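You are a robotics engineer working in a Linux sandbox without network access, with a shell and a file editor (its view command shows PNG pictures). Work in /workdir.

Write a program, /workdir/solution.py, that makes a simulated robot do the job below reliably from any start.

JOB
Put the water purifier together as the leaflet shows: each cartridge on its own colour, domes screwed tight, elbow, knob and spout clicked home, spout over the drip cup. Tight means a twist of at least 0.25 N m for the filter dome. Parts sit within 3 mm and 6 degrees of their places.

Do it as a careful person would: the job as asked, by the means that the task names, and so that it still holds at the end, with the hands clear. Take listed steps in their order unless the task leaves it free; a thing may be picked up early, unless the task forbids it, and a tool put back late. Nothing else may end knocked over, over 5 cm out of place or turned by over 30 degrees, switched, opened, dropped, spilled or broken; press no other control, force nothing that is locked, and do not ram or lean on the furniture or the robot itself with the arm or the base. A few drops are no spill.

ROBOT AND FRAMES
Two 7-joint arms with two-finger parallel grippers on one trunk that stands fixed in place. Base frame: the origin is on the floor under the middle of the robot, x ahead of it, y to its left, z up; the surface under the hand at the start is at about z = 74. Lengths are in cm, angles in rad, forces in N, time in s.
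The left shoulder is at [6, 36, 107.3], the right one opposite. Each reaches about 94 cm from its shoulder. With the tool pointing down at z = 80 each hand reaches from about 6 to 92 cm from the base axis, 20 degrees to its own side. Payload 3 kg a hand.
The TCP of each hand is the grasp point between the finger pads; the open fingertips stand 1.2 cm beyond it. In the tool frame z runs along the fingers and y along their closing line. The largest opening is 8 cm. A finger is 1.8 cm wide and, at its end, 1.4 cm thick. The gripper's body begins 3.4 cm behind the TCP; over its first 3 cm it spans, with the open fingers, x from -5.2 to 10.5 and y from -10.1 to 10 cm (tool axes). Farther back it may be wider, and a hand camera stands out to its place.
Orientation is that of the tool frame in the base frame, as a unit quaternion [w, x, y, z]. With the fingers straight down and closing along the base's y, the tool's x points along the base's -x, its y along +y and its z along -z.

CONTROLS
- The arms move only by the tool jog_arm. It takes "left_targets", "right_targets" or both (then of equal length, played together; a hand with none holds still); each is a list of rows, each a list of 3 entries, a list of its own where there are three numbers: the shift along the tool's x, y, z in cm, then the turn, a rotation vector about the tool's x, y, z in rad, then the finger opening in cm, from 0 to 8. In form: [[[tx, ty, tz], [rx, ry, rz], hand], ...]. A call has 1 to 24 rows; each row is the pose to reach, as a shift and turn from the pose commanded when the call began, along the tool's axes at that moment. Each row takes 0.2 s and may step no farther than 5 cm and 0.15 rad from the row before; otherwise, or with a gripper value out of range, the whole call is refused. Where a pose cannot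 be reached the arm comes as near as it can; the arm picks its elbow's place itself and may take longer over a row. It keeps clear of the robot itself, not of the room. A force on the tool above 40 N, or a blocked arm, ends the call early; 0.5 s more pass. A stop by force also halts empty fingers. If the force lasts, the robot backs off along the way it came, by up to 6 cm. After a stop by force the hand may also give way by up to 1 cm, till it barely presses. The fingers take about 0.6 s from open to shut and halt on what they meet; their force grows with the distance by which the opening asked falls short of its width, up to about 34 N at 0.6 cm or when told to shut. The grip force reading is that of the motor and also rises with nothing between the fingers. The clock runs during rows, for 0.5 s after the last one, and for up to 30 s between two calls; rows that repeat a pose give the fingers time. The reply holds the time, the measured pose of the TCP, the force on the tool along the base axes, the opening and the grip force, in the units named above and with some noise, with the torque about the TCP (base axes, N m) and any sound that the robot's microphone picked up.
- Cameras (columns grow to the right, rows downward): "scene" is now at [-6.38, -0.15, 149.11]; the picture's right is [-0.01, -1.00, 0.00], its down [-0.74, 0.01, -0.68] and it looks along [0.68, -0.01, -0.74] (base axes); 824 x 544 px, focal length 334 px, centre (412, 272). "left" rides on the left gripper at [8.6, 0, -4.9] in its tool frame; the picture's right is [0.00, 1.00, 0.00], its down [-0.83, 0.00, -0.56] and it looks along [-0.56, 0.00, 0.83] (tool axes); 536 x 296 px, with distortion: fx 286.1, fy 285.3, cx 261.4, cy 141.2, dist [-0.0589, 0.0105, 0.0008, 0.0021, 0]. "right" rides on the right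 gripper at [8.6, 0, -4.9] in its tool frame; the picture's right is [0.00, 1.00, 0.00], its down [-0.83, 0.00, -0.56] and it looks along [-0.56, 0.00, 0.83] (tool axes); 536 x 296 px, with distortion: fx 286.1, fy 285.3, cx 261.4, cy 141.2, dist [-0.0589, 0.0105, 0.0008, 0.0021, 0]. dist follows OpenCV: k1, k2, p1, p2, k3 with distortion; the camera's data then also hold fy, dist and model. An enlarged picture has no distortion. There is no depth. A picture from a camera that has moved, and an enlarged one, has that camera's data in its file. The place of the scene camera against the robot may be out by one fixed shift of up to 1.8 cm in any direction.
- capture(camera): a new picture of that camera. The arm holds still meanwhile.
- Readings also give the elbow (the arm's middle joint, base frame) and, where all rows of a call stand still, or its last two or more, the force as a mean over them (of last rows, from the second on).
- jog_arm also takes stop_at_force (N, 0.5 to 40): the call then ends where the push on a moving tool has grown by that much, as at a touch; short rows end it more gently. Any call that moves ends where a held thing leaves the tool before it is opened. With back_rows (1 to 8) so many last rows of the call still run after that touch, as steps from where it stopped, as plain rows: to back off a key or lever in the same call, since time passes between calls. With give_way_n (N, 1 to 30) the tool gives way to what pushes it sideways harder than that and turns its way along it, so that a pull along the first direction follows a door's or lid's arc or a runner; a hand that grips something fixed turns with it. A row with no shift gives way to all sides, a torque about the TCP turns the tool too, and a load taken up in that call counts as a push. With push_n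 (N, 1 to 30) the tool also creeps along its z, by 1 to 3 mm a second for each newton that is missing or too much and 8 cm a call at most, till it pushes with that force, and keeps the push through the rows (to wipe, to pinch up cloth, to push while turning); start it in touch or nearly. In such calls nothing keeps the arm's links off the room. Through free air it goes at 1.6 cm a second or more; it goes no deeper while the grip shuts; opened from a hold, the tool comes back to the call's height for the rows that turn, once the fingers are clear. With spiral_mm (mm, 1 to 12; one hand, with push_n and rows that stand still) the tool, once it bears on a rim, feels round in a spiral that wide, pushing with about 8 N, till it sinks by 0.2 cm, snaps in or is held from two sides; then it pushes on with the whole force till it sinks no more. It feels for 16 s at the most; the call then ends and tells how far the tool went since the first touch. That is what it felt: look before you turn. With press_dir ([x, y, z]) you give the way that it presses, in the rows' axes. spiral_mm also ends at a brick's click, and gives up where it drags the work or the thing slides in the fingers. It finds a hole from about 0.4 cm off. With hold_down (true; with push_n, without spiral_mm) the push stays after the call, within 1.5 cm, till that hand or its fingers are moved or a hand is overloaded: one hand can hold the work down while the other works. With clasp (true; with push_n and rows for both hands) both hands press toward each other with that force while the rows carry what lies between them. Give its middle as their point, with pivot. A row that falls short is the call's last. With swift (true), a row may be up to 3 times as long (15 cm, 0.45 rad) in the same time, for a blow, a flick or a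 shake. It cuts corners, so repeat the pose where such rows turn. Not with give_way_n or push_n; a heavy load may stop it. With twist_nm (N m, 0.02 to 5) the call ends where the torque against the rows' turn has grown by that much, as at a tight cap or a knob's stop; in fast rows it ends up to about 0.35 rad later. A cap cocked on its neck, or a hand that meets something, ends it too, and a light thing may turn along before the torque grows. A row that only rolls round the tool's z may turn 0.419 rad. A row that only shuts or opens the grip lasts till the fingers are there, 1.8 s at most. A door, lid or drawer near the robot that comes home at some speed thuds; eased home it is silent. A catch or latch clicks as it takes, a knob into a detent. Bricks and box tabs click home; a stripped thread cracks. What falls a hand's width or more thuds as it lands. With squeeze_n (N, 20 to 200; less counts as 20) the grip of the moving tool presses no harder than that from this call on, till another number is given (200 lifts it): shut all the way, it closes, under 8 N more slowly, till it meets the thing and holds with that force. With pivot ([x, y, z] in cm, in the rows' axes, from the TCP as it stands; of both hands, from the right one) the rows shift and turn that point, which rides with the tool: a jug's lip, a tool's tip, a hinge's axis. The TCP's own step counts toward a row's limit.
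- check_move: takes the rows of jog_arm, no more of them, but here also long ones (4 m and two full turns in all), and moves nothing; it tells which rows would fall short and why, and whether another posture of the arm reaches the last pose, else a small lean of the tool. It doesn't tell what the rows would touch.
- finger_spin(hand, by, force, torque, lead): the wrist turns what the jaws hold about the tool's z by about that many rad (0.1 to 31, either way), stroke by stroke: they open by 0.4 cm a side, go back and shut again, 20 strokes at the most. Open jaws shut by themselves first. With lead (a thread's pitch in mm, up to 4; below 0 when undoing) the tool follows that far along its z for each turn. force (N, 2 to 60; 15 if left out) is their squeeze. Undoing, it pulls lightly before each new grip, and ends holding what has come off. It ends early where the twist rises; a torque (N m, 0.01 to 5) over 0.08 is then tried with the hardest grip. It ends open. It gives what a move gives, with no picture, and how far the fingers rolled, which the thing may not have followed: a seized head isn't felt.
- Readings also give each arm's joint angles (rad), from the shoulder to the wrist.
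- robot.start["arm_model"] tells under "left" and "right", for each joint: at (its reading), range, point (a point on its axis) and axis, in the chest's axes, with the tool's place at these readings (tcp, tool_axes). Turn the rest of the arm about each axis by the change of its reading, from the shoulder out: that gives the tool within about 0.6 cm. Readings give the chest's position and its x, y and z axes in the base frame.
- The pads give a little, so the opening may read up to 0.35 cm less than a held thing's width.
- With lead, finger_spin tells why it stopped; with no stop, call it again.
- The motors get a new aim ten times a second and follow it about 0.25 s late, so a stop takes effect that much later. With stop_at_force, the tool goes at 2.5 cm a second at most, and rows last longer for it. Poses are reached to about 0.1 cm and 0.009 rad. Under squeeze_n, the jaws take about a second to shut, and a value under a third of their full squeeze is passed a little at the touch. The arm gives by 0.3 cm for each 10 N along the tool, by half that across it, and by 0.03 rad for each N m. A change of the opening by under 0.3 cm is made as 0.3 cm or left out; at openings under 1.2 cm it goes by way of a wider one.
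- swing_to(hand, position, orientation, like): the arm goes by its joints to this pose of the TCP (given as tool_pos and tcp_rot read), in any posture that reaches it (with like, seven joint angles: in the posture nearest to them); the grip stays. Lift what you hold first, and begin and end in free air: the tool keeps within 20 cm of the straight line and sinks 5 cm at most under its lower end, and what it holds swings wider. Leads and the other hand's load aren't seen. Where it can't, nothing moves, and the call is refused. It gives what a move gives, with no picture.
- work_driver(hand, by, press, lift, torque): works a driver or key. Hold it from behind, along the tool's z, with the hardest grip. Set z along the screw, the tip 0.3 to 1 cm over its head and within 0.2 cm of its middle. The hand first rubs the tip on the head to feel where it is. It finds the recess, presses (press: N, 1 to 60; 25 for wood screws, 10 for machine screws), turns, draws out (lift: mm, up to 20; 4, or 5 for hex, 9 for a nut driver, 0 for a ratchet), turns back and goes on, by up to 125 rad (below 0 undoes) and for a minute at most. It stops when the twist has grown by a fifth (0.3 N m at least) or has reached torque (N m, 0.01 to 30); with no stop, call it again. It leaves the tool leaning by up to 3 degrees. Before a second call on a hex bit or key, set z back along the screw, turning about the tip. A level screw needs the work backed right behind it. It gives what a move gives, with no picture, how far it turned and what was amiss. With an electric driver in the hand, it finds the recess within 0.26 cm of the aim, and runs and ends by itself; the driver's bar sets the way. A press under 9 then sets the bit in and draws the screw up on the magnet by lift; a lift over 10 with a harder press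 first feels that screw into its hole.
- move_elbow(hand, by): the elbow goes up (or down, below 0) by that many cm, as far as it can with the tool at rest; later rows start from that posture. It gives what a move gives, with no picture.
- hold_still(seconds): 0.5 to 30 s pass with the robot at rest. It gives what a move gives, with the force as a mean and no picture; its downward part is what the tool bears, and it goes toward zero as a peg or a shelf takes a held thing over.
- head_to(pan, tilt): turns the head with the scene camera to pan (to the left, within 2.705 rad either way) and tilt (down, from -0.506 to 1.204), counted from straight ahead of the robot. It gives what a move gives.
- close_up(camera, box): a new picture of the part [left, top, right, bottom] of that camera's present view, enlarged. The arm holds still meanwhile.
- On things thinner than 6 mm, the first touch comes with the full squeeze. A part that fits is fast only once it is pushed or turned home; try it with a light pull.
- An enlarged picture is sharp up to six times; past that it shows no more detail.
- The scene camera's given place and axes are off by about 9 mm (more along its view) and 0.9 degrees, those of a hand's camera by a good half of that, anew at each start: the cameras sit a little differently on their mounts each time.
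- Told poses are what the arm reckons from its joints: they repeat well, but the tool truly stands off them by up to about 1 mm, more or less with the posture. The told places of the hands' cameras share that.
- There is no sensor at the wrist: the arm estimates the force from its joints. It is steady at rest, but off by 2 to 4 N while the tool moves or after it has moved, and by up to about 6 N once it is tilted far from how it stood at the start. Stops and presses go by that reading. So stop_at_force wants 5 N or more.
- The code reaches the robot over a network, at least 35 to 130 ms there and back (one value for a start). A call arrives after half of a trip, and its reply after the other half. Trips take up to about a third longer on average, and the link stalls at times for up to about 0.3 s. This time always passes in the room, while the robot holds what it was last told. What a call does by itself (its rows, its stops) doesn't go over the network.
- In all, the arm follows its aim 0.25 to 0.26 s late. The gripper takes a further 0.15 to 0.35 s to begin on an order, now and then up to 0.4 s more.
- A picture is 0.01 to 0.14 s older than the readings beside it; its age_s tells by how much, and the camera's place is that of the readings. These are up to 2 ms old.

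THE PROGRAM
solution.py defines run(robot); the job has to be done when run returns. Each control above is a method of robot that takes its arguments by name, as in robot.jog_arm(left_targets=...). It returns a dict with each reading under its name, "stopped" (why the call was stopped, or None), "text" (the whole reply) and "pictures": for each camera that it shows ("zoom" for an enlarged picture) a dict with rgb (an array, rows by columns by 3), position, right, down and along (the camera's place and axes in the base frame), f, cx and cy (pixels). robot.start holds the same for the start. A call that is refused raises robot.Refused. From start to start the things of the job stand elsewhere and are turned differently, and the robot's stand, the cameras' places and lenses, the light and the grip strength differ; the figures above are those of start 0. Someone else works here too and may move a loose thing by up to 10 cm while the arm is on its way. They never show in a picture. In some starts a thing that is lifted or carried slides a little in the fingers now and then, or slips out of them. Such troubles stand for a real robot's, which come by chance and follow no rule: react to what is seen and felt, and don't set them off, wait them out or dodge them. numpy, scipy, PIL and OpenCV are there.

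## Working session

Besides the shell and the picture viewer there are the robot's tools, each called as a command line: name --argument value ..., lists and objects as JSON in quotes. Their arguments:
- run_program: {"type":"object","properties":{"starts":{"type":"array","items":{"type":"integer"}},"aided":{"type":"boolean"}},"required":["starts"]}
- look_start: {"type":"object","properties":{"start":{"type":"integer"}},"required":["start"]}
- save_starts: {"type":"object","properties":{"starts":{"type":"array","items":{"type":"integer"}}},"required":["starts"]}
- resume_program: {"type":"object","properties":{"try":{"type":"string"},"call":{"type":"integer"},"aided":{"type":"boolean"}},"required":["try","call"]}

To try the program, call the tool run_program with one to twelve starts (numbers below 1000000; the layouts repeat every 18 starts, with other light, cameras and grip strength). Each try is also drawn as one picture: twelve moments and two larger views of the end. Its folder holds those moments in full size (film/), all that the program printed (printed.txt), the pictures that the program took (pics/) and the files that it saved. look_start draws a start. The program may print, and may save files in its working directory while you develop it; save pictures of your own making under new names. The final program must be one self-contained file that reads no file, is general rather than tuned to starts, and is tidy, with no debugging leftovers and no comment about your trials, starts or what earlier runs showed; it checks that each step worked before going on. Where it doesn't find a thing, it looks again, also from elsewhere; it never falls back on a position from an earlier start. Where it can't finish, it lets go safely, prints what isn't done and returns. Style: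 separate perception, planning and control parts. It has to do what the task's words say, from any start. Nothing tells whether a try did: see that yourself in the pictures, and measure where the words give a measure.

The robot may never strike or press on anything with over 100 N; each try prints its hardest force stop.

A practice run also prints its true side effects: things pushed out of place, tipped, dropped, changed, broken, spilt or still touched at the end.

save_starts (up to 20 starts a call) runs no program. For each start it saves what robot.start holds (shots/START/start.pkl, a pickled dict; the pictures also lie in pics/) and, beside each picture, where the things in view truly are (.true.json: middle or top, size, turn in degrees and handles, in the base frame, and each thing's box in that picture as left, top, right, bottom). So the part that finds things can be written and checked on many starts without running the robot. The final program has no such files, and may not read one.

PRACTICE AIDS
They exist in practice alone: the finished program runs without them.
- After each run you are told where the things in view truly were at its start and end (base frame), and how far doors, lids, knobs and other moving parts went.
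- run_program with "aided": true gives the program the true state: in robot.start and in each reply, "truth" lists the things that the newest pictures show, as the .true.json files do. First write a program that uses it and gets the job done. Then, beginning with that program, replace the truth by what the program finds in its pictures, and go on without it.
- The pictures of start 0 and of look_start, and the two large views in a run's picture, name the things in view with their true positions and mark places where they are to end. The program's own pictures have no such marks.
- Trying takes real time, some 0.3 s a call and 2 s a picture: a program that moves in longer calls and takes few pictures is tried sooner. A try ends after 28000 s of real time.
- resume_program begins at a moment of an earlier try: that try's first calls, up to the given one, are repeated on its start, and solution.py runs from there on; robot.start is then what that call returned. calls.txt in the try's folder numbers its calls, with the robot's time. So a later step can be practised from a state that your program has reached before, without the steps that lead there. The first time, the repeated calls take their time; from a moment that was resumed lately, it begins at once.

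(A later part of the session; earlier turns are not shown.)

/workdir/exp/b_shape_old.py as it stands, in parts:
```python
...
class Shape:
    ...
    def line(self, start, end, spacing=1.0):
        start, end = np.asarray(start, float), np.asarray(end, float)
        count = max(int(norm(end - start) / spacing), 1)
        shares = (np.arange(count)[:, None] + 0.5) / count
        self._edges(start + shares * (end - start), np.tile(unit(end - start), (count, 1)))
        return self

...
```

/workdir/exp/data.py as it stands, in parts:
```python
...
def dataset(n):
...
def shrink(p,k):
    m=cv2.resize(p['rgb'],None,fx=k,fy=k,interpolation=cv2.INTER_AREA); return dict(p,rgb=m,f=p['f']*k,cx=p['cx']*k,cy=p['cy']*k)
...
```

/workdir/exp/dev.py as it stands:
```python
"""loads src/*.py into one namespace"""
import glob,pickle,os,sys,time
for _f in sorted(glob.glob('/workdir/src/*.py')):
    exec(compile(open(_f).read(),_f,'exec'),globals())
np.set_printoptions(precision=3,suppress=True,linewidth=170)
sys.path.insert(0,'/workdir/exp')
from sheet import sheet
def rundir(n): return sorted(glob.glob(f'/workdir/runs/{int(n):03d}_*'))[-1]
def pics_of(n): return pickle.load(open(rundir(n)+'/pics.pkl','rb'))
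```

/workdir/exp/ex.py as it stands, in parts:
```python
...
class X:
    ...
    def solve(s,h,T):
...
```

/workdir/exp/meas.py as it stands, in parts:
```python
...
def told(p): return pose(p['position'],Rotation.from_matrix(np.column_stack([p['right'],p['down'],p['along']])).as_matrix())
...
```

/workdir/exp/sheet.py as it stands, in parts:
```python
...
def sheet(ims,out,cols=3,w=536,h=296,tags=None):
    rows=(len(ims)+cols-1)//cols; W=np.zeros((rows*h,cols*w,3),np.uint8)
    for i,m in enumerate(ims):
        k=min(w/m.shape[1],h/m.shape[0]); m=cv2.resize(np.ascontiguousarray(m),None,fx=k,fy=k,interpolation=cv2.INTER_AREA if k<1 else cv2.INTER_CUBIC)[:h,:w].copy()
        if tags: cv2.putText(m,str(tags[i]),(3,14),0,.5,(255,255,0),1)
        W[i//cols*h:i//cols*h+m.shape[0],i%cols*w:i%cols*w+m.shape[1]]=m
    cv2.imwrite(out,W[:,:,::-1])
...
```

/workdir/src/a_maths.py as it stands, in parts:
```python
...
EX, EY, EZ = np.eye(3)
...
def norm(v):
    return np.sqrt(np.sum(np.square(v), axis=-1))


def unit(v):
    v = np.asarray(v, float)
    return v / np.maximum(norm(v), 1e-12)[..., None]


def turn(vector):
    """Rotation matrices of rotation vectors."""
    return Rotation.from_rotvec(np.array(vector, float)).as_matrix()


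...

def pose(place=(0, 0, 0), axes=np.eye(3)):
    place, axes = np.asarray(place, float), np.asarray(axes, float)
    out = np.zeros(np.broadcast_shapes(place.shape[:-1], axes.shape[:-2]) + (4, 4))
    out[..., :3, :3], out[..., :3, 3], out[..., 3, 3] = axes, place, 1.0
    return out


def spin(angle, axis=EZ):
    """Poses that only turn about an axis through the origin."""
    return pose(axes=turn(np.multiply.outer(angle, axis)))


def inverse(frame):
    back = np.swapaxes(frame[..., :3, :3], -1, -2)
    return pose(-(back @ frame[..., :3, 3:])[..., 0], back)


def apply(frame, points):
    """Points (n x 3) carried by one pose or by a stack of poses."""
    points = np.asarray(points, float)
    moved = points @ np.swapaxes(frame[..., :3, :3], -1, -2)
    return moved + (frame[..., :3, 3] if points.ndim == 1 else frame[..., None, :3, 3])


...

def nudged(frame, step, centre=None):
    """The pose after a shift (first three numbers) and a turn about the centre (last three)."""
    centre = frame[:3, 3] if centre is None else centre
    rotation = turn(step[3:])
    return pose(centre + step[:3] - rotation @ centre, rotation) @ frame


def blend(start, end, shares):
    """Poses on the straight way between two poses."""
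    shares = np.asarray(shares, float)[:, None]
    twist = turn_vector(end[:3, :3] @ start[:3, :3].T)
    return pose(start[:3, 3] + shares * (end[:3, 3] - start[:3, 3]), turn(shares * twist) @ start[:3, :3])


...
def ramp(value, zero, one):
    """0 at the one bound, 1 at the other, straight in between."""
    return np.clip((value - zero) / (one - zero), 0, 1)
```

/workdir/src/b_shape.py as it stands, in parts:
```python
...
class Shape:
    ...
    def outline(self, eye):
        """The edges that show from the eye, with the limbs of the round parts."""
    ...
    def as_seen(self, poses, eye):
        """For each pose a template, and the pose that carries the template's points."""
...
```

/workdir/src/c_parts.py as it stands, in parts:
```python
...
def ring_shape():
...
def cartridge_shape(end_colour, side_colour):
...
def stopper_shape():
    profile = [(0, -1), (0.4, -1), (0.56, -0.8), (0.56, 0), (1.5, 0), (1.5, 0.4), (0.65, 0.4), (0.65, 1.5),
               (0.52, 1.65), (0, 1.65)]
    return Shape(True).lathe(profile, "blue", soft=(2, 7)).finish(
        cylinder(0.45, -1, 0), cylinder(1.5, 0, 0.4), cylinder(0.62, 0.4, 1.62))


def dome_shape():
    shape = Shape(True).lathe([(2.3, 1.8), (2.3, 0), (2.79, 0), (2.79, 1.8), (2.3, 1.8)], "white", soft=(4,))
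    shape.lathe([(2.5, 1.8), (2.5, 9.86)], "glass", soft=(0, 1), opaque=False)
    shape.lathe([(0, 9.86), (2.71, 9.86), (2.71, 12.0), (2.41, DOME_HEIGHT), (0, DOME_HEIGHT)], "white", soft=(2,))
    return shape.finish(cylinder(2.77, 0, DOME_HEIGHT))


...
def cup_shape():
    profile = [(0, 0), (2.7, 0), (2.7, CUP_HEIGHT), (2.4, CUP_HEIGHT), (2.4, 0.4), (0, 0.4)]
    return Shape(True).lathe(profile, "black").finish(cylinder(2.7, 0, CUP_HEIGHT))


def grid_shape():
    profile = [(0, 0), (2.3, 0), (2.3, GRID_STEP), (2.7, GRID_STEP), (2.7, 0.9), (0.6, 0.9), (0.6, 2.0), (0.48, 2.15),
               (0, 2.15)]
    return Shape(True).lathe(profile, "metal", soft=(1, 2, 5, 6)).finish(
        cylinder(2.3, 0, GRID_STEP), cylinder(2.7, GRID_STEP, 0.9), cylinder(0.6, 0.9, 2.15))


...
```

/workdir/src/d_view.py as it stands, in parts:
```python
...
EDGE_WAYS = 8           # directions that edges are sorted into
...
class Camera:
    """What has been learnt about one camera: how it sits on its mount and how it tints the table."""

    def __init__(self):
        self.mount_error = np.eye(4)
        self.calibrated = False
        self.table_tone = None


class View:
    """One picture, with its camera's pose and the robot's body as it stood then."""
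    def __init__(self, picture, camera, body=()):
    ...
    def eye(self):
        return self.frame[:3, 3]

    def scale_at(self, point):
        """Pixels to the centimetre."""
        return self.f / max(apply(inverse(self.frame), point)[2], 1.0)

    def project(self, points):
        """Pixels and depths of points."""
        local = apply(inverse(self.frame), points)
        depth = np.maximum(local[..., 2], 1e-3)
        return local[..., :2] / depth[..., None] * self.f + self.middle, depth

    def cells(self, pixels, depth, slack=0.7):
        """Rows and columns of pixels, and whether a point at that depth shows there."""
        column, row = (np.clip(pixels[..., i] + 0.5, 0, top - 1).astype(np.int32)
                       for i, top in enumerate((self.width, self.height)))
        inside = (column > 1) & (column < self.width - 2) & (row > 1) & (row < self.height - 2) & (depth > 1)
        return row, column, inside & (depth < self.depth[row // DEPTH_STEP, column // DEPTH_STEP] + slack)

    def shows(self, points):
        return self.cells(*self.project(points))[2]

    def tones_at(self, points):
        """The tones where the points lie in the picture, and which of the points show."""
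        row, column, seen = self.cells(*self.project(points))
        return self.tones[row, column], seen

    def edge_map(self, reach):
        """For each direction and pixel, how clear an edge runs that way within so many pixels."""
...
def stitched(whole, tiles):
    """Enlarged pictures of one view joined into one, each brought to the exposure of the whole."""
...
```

View /workdir/pics/s.png

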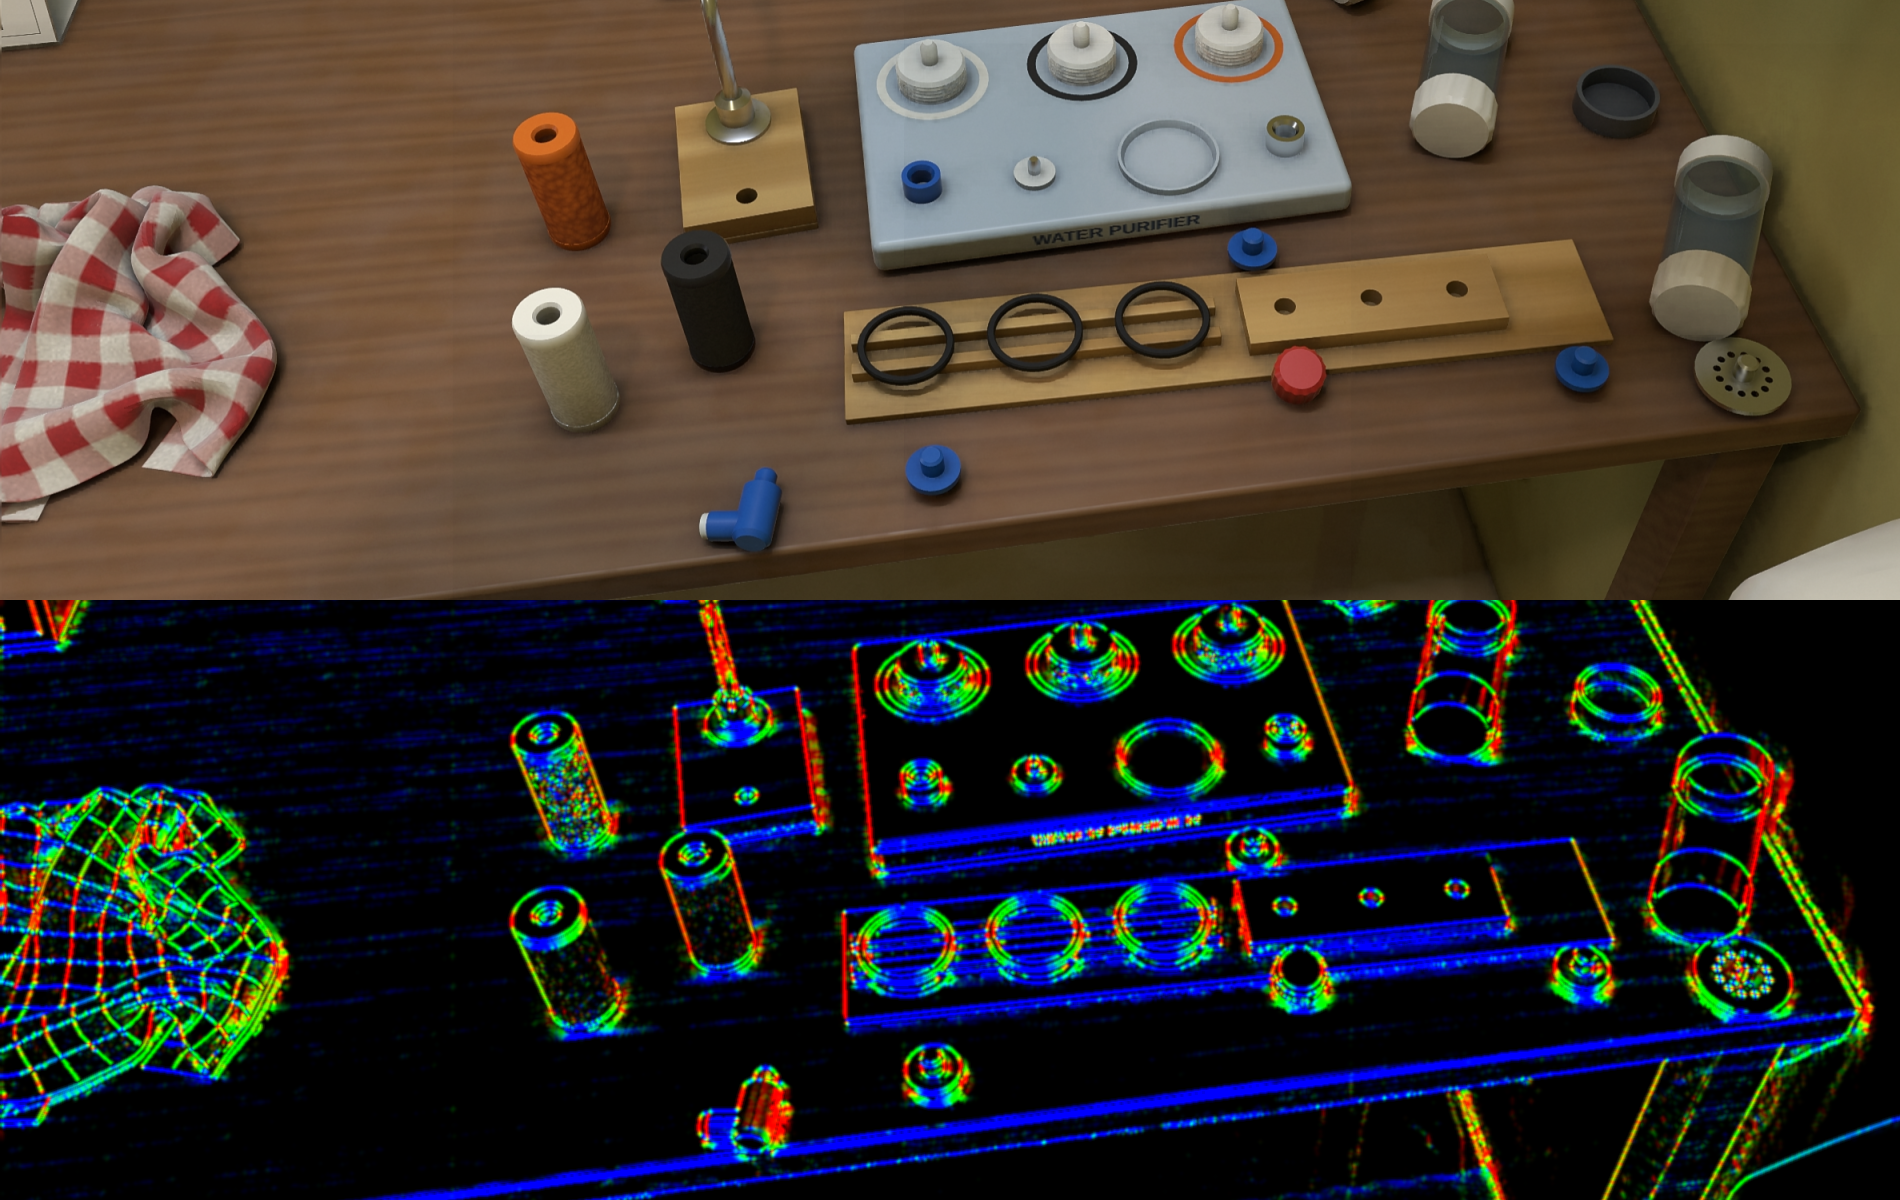

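```bash
cd /workdir && cat > src/e_fit.py <<'E'
# ======================================================================================
# Perception: matching shapes to pictures
# ======================================================================================

# Lowest and highest brightness, warmth and greenness of each colour, counted from the table's.
TONE_RANGES = {colour: ((-9, -9, -9), (9, 9, 9)) for colour in COLOURS}
TONE_LOW, TONE_HIGH = (np.array([TONE_RANGES[colour][end] for colour in COLOURS], np.float32) for end in (0, 1))
TONE_SLACK = np.array([0.3, 0.15, 0.06], np.float32)

Match = namedtuple("Match", "pose score share")       # share: how much of the shape was in sight
Sightings = namedtuple("Sightings", "view points planes weights")
RANDOM = np.random.default_rng(0)


def likeness(view, tones, colours):
    """How well tones from the view fit colours (given by their numbers), from 0 to 1."""
    tones = tones - view.table_tone
    outside = np.maximum(TONE_LOW[colours] - tones, tones - TONE_HIGH[colours]) / TONE_SLACK
    return np.clip(1 - np.maximum(np.maximum(outside[..., 0], outside[..., 1]), outside[..., 2]), 0, 1)


def evidence(shape, poses, view, tolerance):
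    """For each pose the support by edges, skin and halo, and the share of each that is in sight."""
    template, poses = shape.as_seen(poses, view.eye)
    local = (inverse(view.frame) @ poses).astype(np.float32)
    points = local[:, :3, :3] @ template.points + local[:, :3, 3:]
    tangents = local[:, :3, :3] @ template.tangents
    depth = np.maximum(points[:, 2], 1e-3)
    flat = points[:, :2] / depth[:, None]
    row, column, seen = view.cells(np.moveaxis(flat, 1, 2) * np.float32(view.f) + view.middle.astype(np.float32), depth)
    run = tangents[:, :2] - flat[:, :, :EDGE_COUNT] * tangents[:, 2:]
    way = np.round(np.arctan2(run[:, 1], run[:, 0]) * (EDGE_WAYS / np.pi)).astype(np.int32) % EDGE_WAYS
    edges = view.edge_map(tolerance * view.f / np.median(local[:, 2, 3].clip(5)))
    support = np.empty(seen.shape, np.float32)
    support[:, :EDGE_COUNT] = edges[way, row[:, :EDGE_COUNT], column[:, :EDGE_COUNT]] / np.float32(255)
    support[:, EDGE_COUNT:] = likeness(view, view.tones[row[:, EDGE_COUNT:], column[:, EDGE_COUNT:]], template.colours)
    support[:, -HALO_COUNT:] = 1 - support[:, -HALO_COUNT:]
    starts, counts = (0, EDGE_COUNT, EDGE_COUNT + SKIN_COUNT), (EDGE_COUNT, SKIN_COUNT, HALO_COUNT)
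    return np.stack([np.add.reduceat(values, starts, 1, np.float32) / counts for values in (support * seen, seen)])


def scores(shape, poses, views, tolerance):
    """How well each pose fits the views (0 to 1), and how much of the shape the best view has in sight."""
    total, share = np.zeros((2, len(poses), 3)), np.zeros(len(poses))
    for view, start in itertools.product(views, range(0, len(poses), 2000)):
        some = np.s_[start:start + 2000]
        found = evidence(shape, poses[some], view, tolerance)
        total[:, some] += found
        share[some] = np.maximum(share[some], found[1, :, 0])
    doubt = 0.08 * len(views) + 0.3 * (1 - share[:, None])
    edges, skin, halo = ((total[0] + doubt * (0.25, 0.4, 0.7)) / (total[1] + doubt)).T
    return edges * (0.15 + 0.85 * skin) * (0.6 + 0.4 * halo), share


def distinct(shape, poses, values, count, apart):
    """The best poses that differ from each other by that much at some point of the shape."""
    probes = shape.centre + shape.size * np.array([EZ, -EZ] + ([] if shape.is_round else [EX]))
    order = np.argsort(-values)
    marks, chosen = apply(poses[order], probes), []
    while len(order) and len(chosen) < count:
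        chosen.append(order[0])
        keep = norm(marks - marks[0]).max(1) > apart
        order, marks = order[keep], marks[keep]
    return poses[chosen]


def climb(shape, poses, views, spread, tolerance, rounds=5, crowd=100):
    """Improves each pose by sampling round it; the spread gives shifts and turns along the base's axes."""
    spread = np.asarray(spread, float)
    centres = apply(poses, shape.centre)[:, None]
    mean, sigma = np.zeros((len(poses), 1, 6)), np.tile(spread, (len(poses), 1, 1))
    rows, best = np.arange(len(poses))[:, None], np.zeros((len(poses), 1, 6))
    for index in range(rounds):
        steps = np.concatenate([best, mean, mean + sigma * RANDOM.normal(size=(len(poses), crowd, 6))], 1)
        tried = nudged(poses[:, None], steps, centres)
        values = scores(shape, tried.reshape(-1, 4, 4), views, tolerance * (2 if 2 * index < rounds - 1 else 1))[0]
        values = values.reshape(steps.shape[:2]) * (1 - 0.004 * np.sum((steps / (spread + 1e-9)) ** 2, -1))
        order = np.argsort(-values, 1)
        elite = steps[rows, order[:, :crowd // 10]]
        best, mean = elite[:, :1], elite.mean(1, keepdims=True)
        sigma = 0.75 * elite.std(1, keepdims=True) + 0.2 * sigma
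    return tried[rows[:, 0], order[:, 0]]


def sightings(shape, frame, view, reach):
    """Finds the shape's edges in the view, within reach of where the pose puts them."""
    edges = shape.outline(apply(inverse(frame), view.eye))
    edges = edges[(edges[:, 6] > 0) & view.shows(apply(frame, edges[:, :3]))]
    if len(edges) < 6:
        return Sightings(view, np.zeros((0, 3)), np.zeros((0, 3)), np.zeros(0))
    pixels, depth = view.project(apply(frame, edges[:, :3]))
    along = unit(view.project(apply(frame, edges[:, :3] + 0.01 * edges[:, 3:6]))[0] - pixels)
    across, scale = along[:, ::-1] * (1, -1), view.f / np.median(depth)
    span = max(2.0, reach * scale)
    offsets, profile = np.arange(-span - 1, span + 1.01, 0.5), 0
    for shift in (-2, -1, 0, 1, 2):
        grid = (pixels[:, None] + offsets[:, None] * across[:, None] + shift * along[:, None]).astype(np.float32)
        profile += cv2.remap(view.contrast, grid[..., 0], grid[..., 1], cv2.INTER_LINEAR, None, cv2.BORDER_REPLICATE)
    slope = norm(profile[:, 2:] - profile[:, :-2]) / 5
    before, crest, after = slope[:, :-2], slope[:, 1:-1], slope[:, 2:]
    merit = np.sqrt(crest) * np.exp(-(offsets[2:-2] / span) ** 2) * ((crest >= after) & (crest > before))
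    pick = np.arange(len(edges)), merit.argmax(1)
    fine = 0.25 * (before - after)[pick] / np.minimum((before - 2 * crest + after)[pick], -1e-9)
    found = pixels + (offsets[2:-2][pick[1]] + np.clip(fine, -0.5, 0.5))[:, None] * across
    planes = unit(np.cross(np.column_stack([(found - view.middle) / view.f, np.ones(len(found))]),
                           np.column_stack([along, np.zeros(len(found))])))
    weights = ramp(crest[pick], 0.012, 0.05) * (merit[pick] > 0)
    return Sightings(view, edges[:, :3], planes, weights / (0.02 + 0.6 / scale) ** 2 * min(1, 50 / len(edges)))


def misses(frame, seen):
    """By how many cm the shape's edges miss the edges that were seen."""
    return np.sum(apply(inverse(seen.view.frame) @ frame, seen.points) * seen.planes, -1)


def offset_of(frame, reference, centre):
    """The shift of the centre and the turn that lead from the reference to the pose."""
    return np.r_[apply(frame, centre) - apply(reference, centre), turn_vector(frame[:3, :3] @ reference[:3, :3].T)]


def adjust(shape, frame, all_seen, prior, spread, tolerance, camera=None):
    """The pose that best explains the sightings; with a camera, its mount's error is found as well."""
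    stiffness = 1 / np.maximum(np.r_[spread, camera.mount_spread if camera else np.zeros(6)], 1e-5) ** 2
    for softness in (3, 2, 1, 1):
        centre = apply(frame, shape.centre)
        drift = offset_of(camera.mount_error, np.eye(4), np.zeros(3)) if camera else np.zeros(6)
        normal, pull = np.diag(stiffness), -stiffness * np.r_[offset_of(frame, prior, shape.centre), drift]
        for seen in all_seen:
            points, planes = apply(frame, seen.points), seen.planes @ seen.view.frame[:3, :3].T
            told_points, told_planes = (vectors @ seen.view.told[:3, :3] for vectors in (points - seen.view.eye, planes))
            mine = seen.view.camera is camera
            rows = np.hstack([planes, np.cross(points - centre, planes),
                              -told_planes * mine, -np.cross(told_points, told_planes) * mine])
            miss = misses(frame, seen)
            weights = seen.weights / (1 + (miss / (softness * max(tolerance, 0.7 / seen.view.scale_at(centre)))) ** 2) ** 2
            normal, pull = normal + rows.T @ (rows * weights[:, None]), pull - rows.T @ (weights * miss)
        step = np.linalg.solve(normal, pull)
        frame = nudged(frame, step[:6], centre)
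        if camera:
            camera.mount_error = nudged(camera.mount_error, step[6:])
    return frame


def refine(shape, frame, views, spread, prior=None, reaches=(0.25, 0.15, 0.08, 0.06), camera=None):
    """Fits the pose finely to the edges in the views; it may stray from the prior by about the spread."""
    prior = frame if prior is None else prior
    for reach in reaches:
        all_seen = [sightings(shape, frame, view, reach) for view in views]
        frame = adjust(shape, frame, all_seen, prior, spread, reach / 3, camera)
    return frame


def judged(shape, frame, views, tolerance=0.1):
    score, share = scores(shape, frame[None], views, tolerance)
    return Match(frame, float(score[0]), float(share[0]))


def best_fit(shape, guesses, views, spread, tolerance=0.15, count=4):
    """The best match that grows from the best few of the guesses."""
    values = scores(shape, guesses, views, 2 * tolerance)[0]
    starts = climb(shape, distinct(shape, guesses, values, count, 0.3 * shape.size), views, spread, tolerance)
    values = scores(shape, starts, views, tolerance)[0]
    fits = [refine(shape, start, views, 2 * np.asarray(spread)) for start in starts[values > 0.8 * values.max()]]
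    return max((judged(shape, frame, views) for frame in fits), key=lambda match: match.score)
E
python3 - <<'E'
p='/workdir/src/a_maths.py'; s=open(p).read()
a=s.index("def turn(vector)"); b=s.index("def pose(")
s=s[:a]+'''def turn(vectors):
    """Rotation matrices of rotation vectors."""
    vectors = np.array(vectors, float)
    return Rotation.from_rotvec(vectors.reshape(-1, 3)).as_matrix().reshape(vectors.shape + (3,))


def turn_vector(matrices):
    """Rotation vectors of rotation matrices."""
    matrices = np.array(matrices, float)
    return Rotation.from_matrix(matrices.reshape(-1, 3, 3)).as_rotvec().reshape(matrices.shape[:-1])


'''+s[b:]
a=s.index("def nudged("); b=s.index("def blend(")
s=s[:a]+'''def nudged(frame, step, centre=None):
    """Poses after a shift (first three numbers) and a turn about the centre (last three)."""
    step, centre = np.asarray(step, float), frame[..., :3, 3] if centre is None else centre
    rotation = turn(step[..., 3:])
    return pose(centre + step[..., :3] - (rotation @ centre[..., None])[..., 0], rotation) @ frame


'''+s[b:]
open(p,'w').write(s)
p='/workdir/src/d_view.py'; s=open(p).read()
s=s.replace('''    def __init__(self):
        self.mount_error = np.eye(4)
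''','''    def __init__(self, shift=0.5, tilt=0.01):
        self.mount_error, self.mount_spread = np.eye(4), np.repeat([shift, tilt], 3)
''')
open(p,'w').write(s)
E
cat > exp/v3.py <<'E'
"colour statistics from truth"
from data import *
SH={'sediment cartridge':cartridge_shape('white','felt'),'carbon cartridge':cartridge_shape('black','black'),'mineral cartridge':cartridge_shape('orange','orange'),'cartridge stopper':stopper_shape(),'drip cup':cup_shape(),'drip grid':grid_shape(),'filter dome':dome_shape(),'sealing ring':ring_shape()}
out=[]
for n in range(18):
    w,tiles,hands,truth=dataset(n); B=[t for t in truth if t['name']=='purifier base'][0]; TB=pose(B['centre'][:2]+[74])@spin(np.radians(B['yaw']))
    m=stitched(w,tiles)
    for name,p in [('scene',shrink(m,1300/m['f']))]+list(hands.items()):
        cam=Camera(1.2,.02) if name=='scene' else Camera(); v=View(p,cam); v.table_tone=np.zeros(3,np.float32)
        if v.shows(apply(TB,BASE.hull)).mean()<.6: continue
        G=pose(np.array([(x,y,0) for x in np.arange(-4,4,.4) for y in np.arange(-4,4,.4)]))@TB
        M=best_fit(BASE,G,[v],[.4,.4,.6,.01,.01,.02],count=2)
        adjust(BASE,TB,[sightings(BASE,M.pose,v,.1)],TB,np.zeros(6),3,cam); refine(BASE,TB,[v],np.zeros(6),camera=cam)
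        sc=judged(BASE,TB,[v]).score
        if sc<.3: print(n,name,'bad',sc); continue
        P=apply(TB,np.array([(x,y,0) for x in np.arange(-50,30,1.) for y in np.arange(-20,16,1.)])); t,s=v.tones_at(P); t0=np.median(t[s],0); t=t[s]; 
        near=norm((t-t0)*[1,3,6])<.6; t0=np.median(t[near],0); out.append((n,name,'table',t[near][::6]-t0))
        t,s=v.tones_at(apply(TB,BASE.skin[:,:3])); out.append((n,name,'deck',t[s]-t0)); d0=np.median(t[s],0)-t0
        print(n,name,round(sc,2),t0,d0)
        R=[t for t in truth if t['name']=='sealing ring']; R=sorted(R,key=lambda t:-t['centre'][1]); TR=pose(R[1]['centre'][:2]+[74])@spin(np.radians(R[1]['yaw']))
        t,s=v.tones_at(apply(TR,BOARD.skin[:,:3])); out.append((n,name,'wood',t[s]-t0))
        for t in truth:
            if t['name'] in SH and t['tilt']<5:
                sh=SH[t['name']]; T=pose(np.array(t['centre'])-sh.centre)
                if not v.shows(apply(T,sh.hull)).all(): continue
                M=best_fit(sh,T[None],[v],[.2,.2,0,0,0,0],count=1)
                if M.score<.25: continue
                tp,T2=sh.as_seen(M.pose[None],v.eye); tt,s=v.tones_at(apply(T2[0],tp.points[0].T[80:112]))
                for c in set(tp.colours[0][:32]): out.append((n,name,COLOURS[c],(tt-t0)[s&(tp.colours[0][:32]==c)]))
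        if name=='scene':
            r=v.tones-t0; red=(r[...,2]<-.25); lab=cv2.connectedComponentsWithStats(red.astype(np.uint8))
            out.append((n,name,'red',r[red][::max(1,red.sum()//60)]))
pickle.dump(out,open('tones.pkl','wb'))
E
cd exp && time python3 v3.py
```

```text
0 scene 0.3 [4.025 0.664 0.008] [ 0.774 -0.663  0.002]
0 left bad 0.2169895180922277
0 right bad 0.2551606016811411
1 scene 0.35 [4.346 0.595 0.007] [ 0.745 -0.626  0.006]
1 left bad 0.261122012300183
1 right bad 0.2607691397700929
2 scene 0.36 [4.423 0.572 0.011] [ 0.676 -0.669  0.007]
2 left bad 0.2499554557170615
2 right bad 0.2789361717351452
3 scene 0.33 [4.457 0.575 0.03 ] [ 0.797 -0.645  0.004]
3 left 0.31 [4.521 0.383 0.004] [ 0.709 -0.514  0.025]
3 right bad 0.28045436897574355
4 scene 0.33 [4.358 0.545 0.027] [ 0.738 -0.634  0.003]
4 left bad 0.2859010977117781
4 right bad 0.2745985632840752
5 scene 0.33 [4.417 0.565 0.007] [ 0.78  -0.645  0.007]
5 left bad 0.2775293066878163
5 right bad 0.2804272328812399
6 scene 0.34 [4.26  0.606 0.02 ] [ 0.744 -0.614  0.008]
6 left bad 0.24618712508139529
6 right bad 0.2573836253530313
7 scene 0.34 [4.375 0.495 0.019] [ 0.79  -0.593  0.009]
7 left bad 0.2716820455848533
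7 right bad 0.27852293496393166
8 scene 0.34 [4.454 0.468 0.007] [ 0.775 -0.641  0.006]
8 left bad 0.23989759019021126
8 right bad 0.252503796067083
9 scene 0.32 [4.419 0.56  0.029] [ 0.793 -0.65   0.001]
9 left bad 0.27660473554187054
9 right bad 0.2756287327648244
10 scene 0.32 [4.377 0.553 0.025] [ 0.781 -0.662  0.003]
10 left bad 0.27846499385076867
10 right bad 0.27034228400253807
11 scene bad 0.26996272150672546
11 left bad 0.23593954423495386
11 right bad 0.2787735133960795
12 scene 0.33 [4.245 0.516 0.011] [ 0.814 -0.616  0.007]
12 left bad 0.29918745140473374
12 right bad 0.26931208815046276
13 scene 0.31 [4.372 0.555 0.032] [ 0.6   -0.528  0.011]
13 left bad 0.2534301173492154
13 right 0.3 [4.419 0.469 0.015] [ 0.625 -0.478  0.021]
14 scene 0.32 [4.461 0.52  0.023] [ 0.681 -0.626  0.008]
14 left bad 0.2276167141771338
14 right bad 0.28891268172113654
15 scene 0.32 [4.331 0.592 0.02 ] [ 0.779 -0.634  0.005]
15 left bad 0.26386259153374164
15 right 0.31 [4.333 0.328 0.002] [ 0.695 -0.511  0.031]
16 scene 0.3 [4.258 0.482 0.03 ] [ 0.766 -0.632  0.004]
16 left bad 0.24846187449483553
16 right bad 0.2661130880728525
17 scene 0.34 [4.365 0.733 0.026] [ 0.725 -0.664  0.002]
17 left bad 0.237186591501124
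17 right bad 0.25326289468738217
real	0m28.331s
user	0m30.023s
sys	0m1.003s
```

```bash
cd /workdir/exp && sed -i 's/if sc<.3:/if sc<.18:/; s/M.score<.25/M.score<.2/; s/^        print(n,name,round(sc,2),t0,d0)/        if name!="scene": print(name[0],t0.round(2),d0.round(2),end="; ")/' v3.py && python3 v3.py && cat > v4.py <<'E'
from data import *
out=pickle.load(open('tones.pkl','rb'))
col=dict(white=(255,255,255),black=(120,120,120),orange=(255,140,0),blue=(50,90,255),red=(255,0,0),deck=(150,220,255),wood=(220,180,90),metal=(0,255,0),glass=(255,0,255),felt=(255,255,0),table=(150,80,40))
ims=[]
for grp in (('scene',),('left','right')):
  for (i,j,ri,rj) in((1,0,(-2.6,2.2),(-1.8,1.5)),(1,2,(-2.6,2.2),(-.8,.4))):
    m=np.zeros((500,900,3),np.uint8)
    for x in np.arange(-3,3,.5): u=int((x-ri[0])/(ri[1]-ri[0])*900); cv2.line(m,(u,0),(u,500),(45,45,45)); cv2.putText(m,'%.1f'%x,(u,495),0,.4,(200,200,200))
    for y in np.arange(-2,2,.5 if j==0 else .1): v=int(500-(y-rj[0])/(rj[1]-rj[0])*500); cv2.line(m,(0,v),(900,v),(45,45,45)); cv2.putText(m,'%.1f'%y,(0,v),0,.4,(200,200,200))
    for c in ['table','wood','deck','white','black','orange','blue','red','glass','felt','metal']:
        t=np.vstack([o[3] for o in out if o[2]==c and o[1] in grp]); t=t[::max(1,len(t)//1200)]
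        u=((t[:,i]-ri[0])/(ri[1]-ri[0])*900).astype(int).clip(0,898); v=(500-(t[:,j]-rj[0])/(rj[1]-rj[0])*500).astype(int).clip(0,498)
        m[v,u]=m[v+1,u]=m[v,u+1]=col[c]
    ims.append(m)
sheet(ims,'/workdir/pics/s.png',2,900,500)
for c in col:
    t=np.vstack([o[3] for o in out if o[2]==c]); print(c,len(t),np.percentile(t,[8,50,92],axis=0).T.round(2).tolist())
E
python3 v4.py
```

```text
l [ 4.51  0.47 -0.  ] [ 0.69 -0.55  0.02]; r [ 4.4   0.54 -0.  ] [ 0.72 -0.57  0.01]; l [4.39 0.46 0.01] [ 0.69 -0.57  0.02]; r [4.39 0.23 0.04] [ 0.78 -0.52  0.02]; l [4.21 0.5  0.  ] [ 0.67 -0.63  0.01]; r [4.41 0.43 0.  ] [ 0.68 -0.58  0.01]; l [4.52 0.38 0.  ] [ 0.71 -0.51  0.03]; r [4.54 0.46 0.01] [ 0.74 -0.54  0.02]; l [4.43 0.5  0.01] [ 0.7  -0.57  0.01]; r [4.37 0.48 0.02] [ 0.73 -0.56  0.01]; l [ 4.48  0.35 -0.  ] [ 0.68 -0.52  0.02]; r [ 4.6   0.44 -0.02] [ 0.73 -0.54  0.02]; l [ 4.26  0.48 -0.  ] [ 0.66 -0.52  0.02]; r [ 4.36  0.43 -0.01] [ 0.69 -0.48  0.03]; l [4.35 0.41 0.  ] [ 0.67 -0.5   0.03]; r [4.4  0.43 0.01] [ 0.77 -0.5   0.02]; l [ 4.51  0.38 -0.01] [ 0.68 -0.53  0.02]; r [ 4.37  0.42 -0.  ] [ 0.77 -0.58  0.01]; l [4.38 0.47 0.02] [ 0.68 -0.55  0.02]; r [4.33 0.54 0.03] [ 0.77 -0.59  0.01]; l [ 4.42  0.41 -0.01] [ 0.71 -0.56  0.02]; r [4.25 0.46 0.01] [ 0.77 -0.59  0.02]; l [4.54 0.62 0.  ] [ 0.66 -0.65  0.01]; r [4.64 0.42 0.  ] [ 0.65 -0.57  0.01]; l [ 4.34  0.45 -0.01] [ 0.72 -0.5   0.02]; r [ 4.5   0.48 -0.  ] [ 0.74 -0.54  0.02]; l [4.41 0.44 0.01] [ 0.59 -0.48  0.02]; r [4.42 0.47 0.02] [ 0.62 -0.48  0.02]; l [4.29 0.47 0.01] [ 0.63 -0.59  0.02]; r [4.47 0.5  0.04] [ 0.67 -0.56  0.02]; l [4.29 0.47 0.01] [ 0.73 -0.57  0.02]; r [4.33 0.33 0.  ] [ 0.69 -0.51  0.03]; l [ 4.52  0.37 -0.  ] [ 0.66 -0.51  0.02]; r [4.42 0.51 0.  ] [ 0.72 -0.57  0.01]; l [ 4.35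  0.53 -0.  ] [ 0.7  -0.62  0.01]; r [4.32 0.41 0.01] [ 0.68 -0.58  0.01]; Traceback (most recent call last):
  File "/workdir/exp/v4.py", line 11, in <module>
    t=np.vstack([o[3] for o in out if o[2]==c and o[1] in grp]); t=t[::max(1,len(t)//1200)]
    return _nx.concatenate(arrs, 0, dtype=dtype, casting=casting)
           ~~~~~~~~~~~~~~~^^^^^^^^^^^^^^^^^^^^^^^^^^^^^^^^^^^^^^^
ValueError: need at least one array to concatenate
```

```bash
cd /workdir/exp && sed -i 's/t=np.vstack(\[o\[3\] for o in out if o\[2\]==c and o\[1\] in grp\])/t=np.vstack([np.zeros((1,3))]+[o[3] for o in out if o[2]==c and o[1] in grp])/' v4.py && python3 v4.py
```

```text
white 916 [[-0.17, 0.65, 0.97], [-0.51, -0.38, -0.08], [0.01, 0.03, 0.1]]
black 5792 [[-1.21, -0.59, -0.3], [-0.53, -0.27, 0.1], [-0.01, 0.02, 0.09]]
orange 1120 [[-0.82, -0.41, 0.31], [0.37, 0.93, 1.35], [-0.04, 0.07, 0.19]]
blue 2304 [[-0.68, -0.19, 0.14], [-1.94, -1.63, -0.86], [-0.1, 0.01, 0.1]]
red 1098 [[-0.62, -0.17, 0.13], [0.13, 0.44, 0.94], [-0.53, -0.43, -0.27]]
deck 8589 [[0.4, 0.71, 0.83], [-0.67, -0.56, -0.4], [-0.0, 0.01, 0.03]]
wood 5067 [[-0.45, 0.26, 0.5], [-0.09, 0.14, 0.35], [0.04, 0.11, 0.15]]
metal 736 [[-0.61, -0.13, 0.11], [-0.19, 0.06, 0.18], [0.07, 0.18, 0.23]]
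glass 268 [[-0.43, -0.18, 0.23], [-0.56, -0.38, -0.03], [0.01, 0.04, 0.09]]
felt 864 [[-0.09, 0.13, 0.38], [-0.27, -0.11, 0.01], [0.02, 0.08, 0.12]]
table 11408 [[-0.22, 0.0, 0.14], [-0.12, -0.0, 0.11], [-0.02, -0.0, 0.03]]
```

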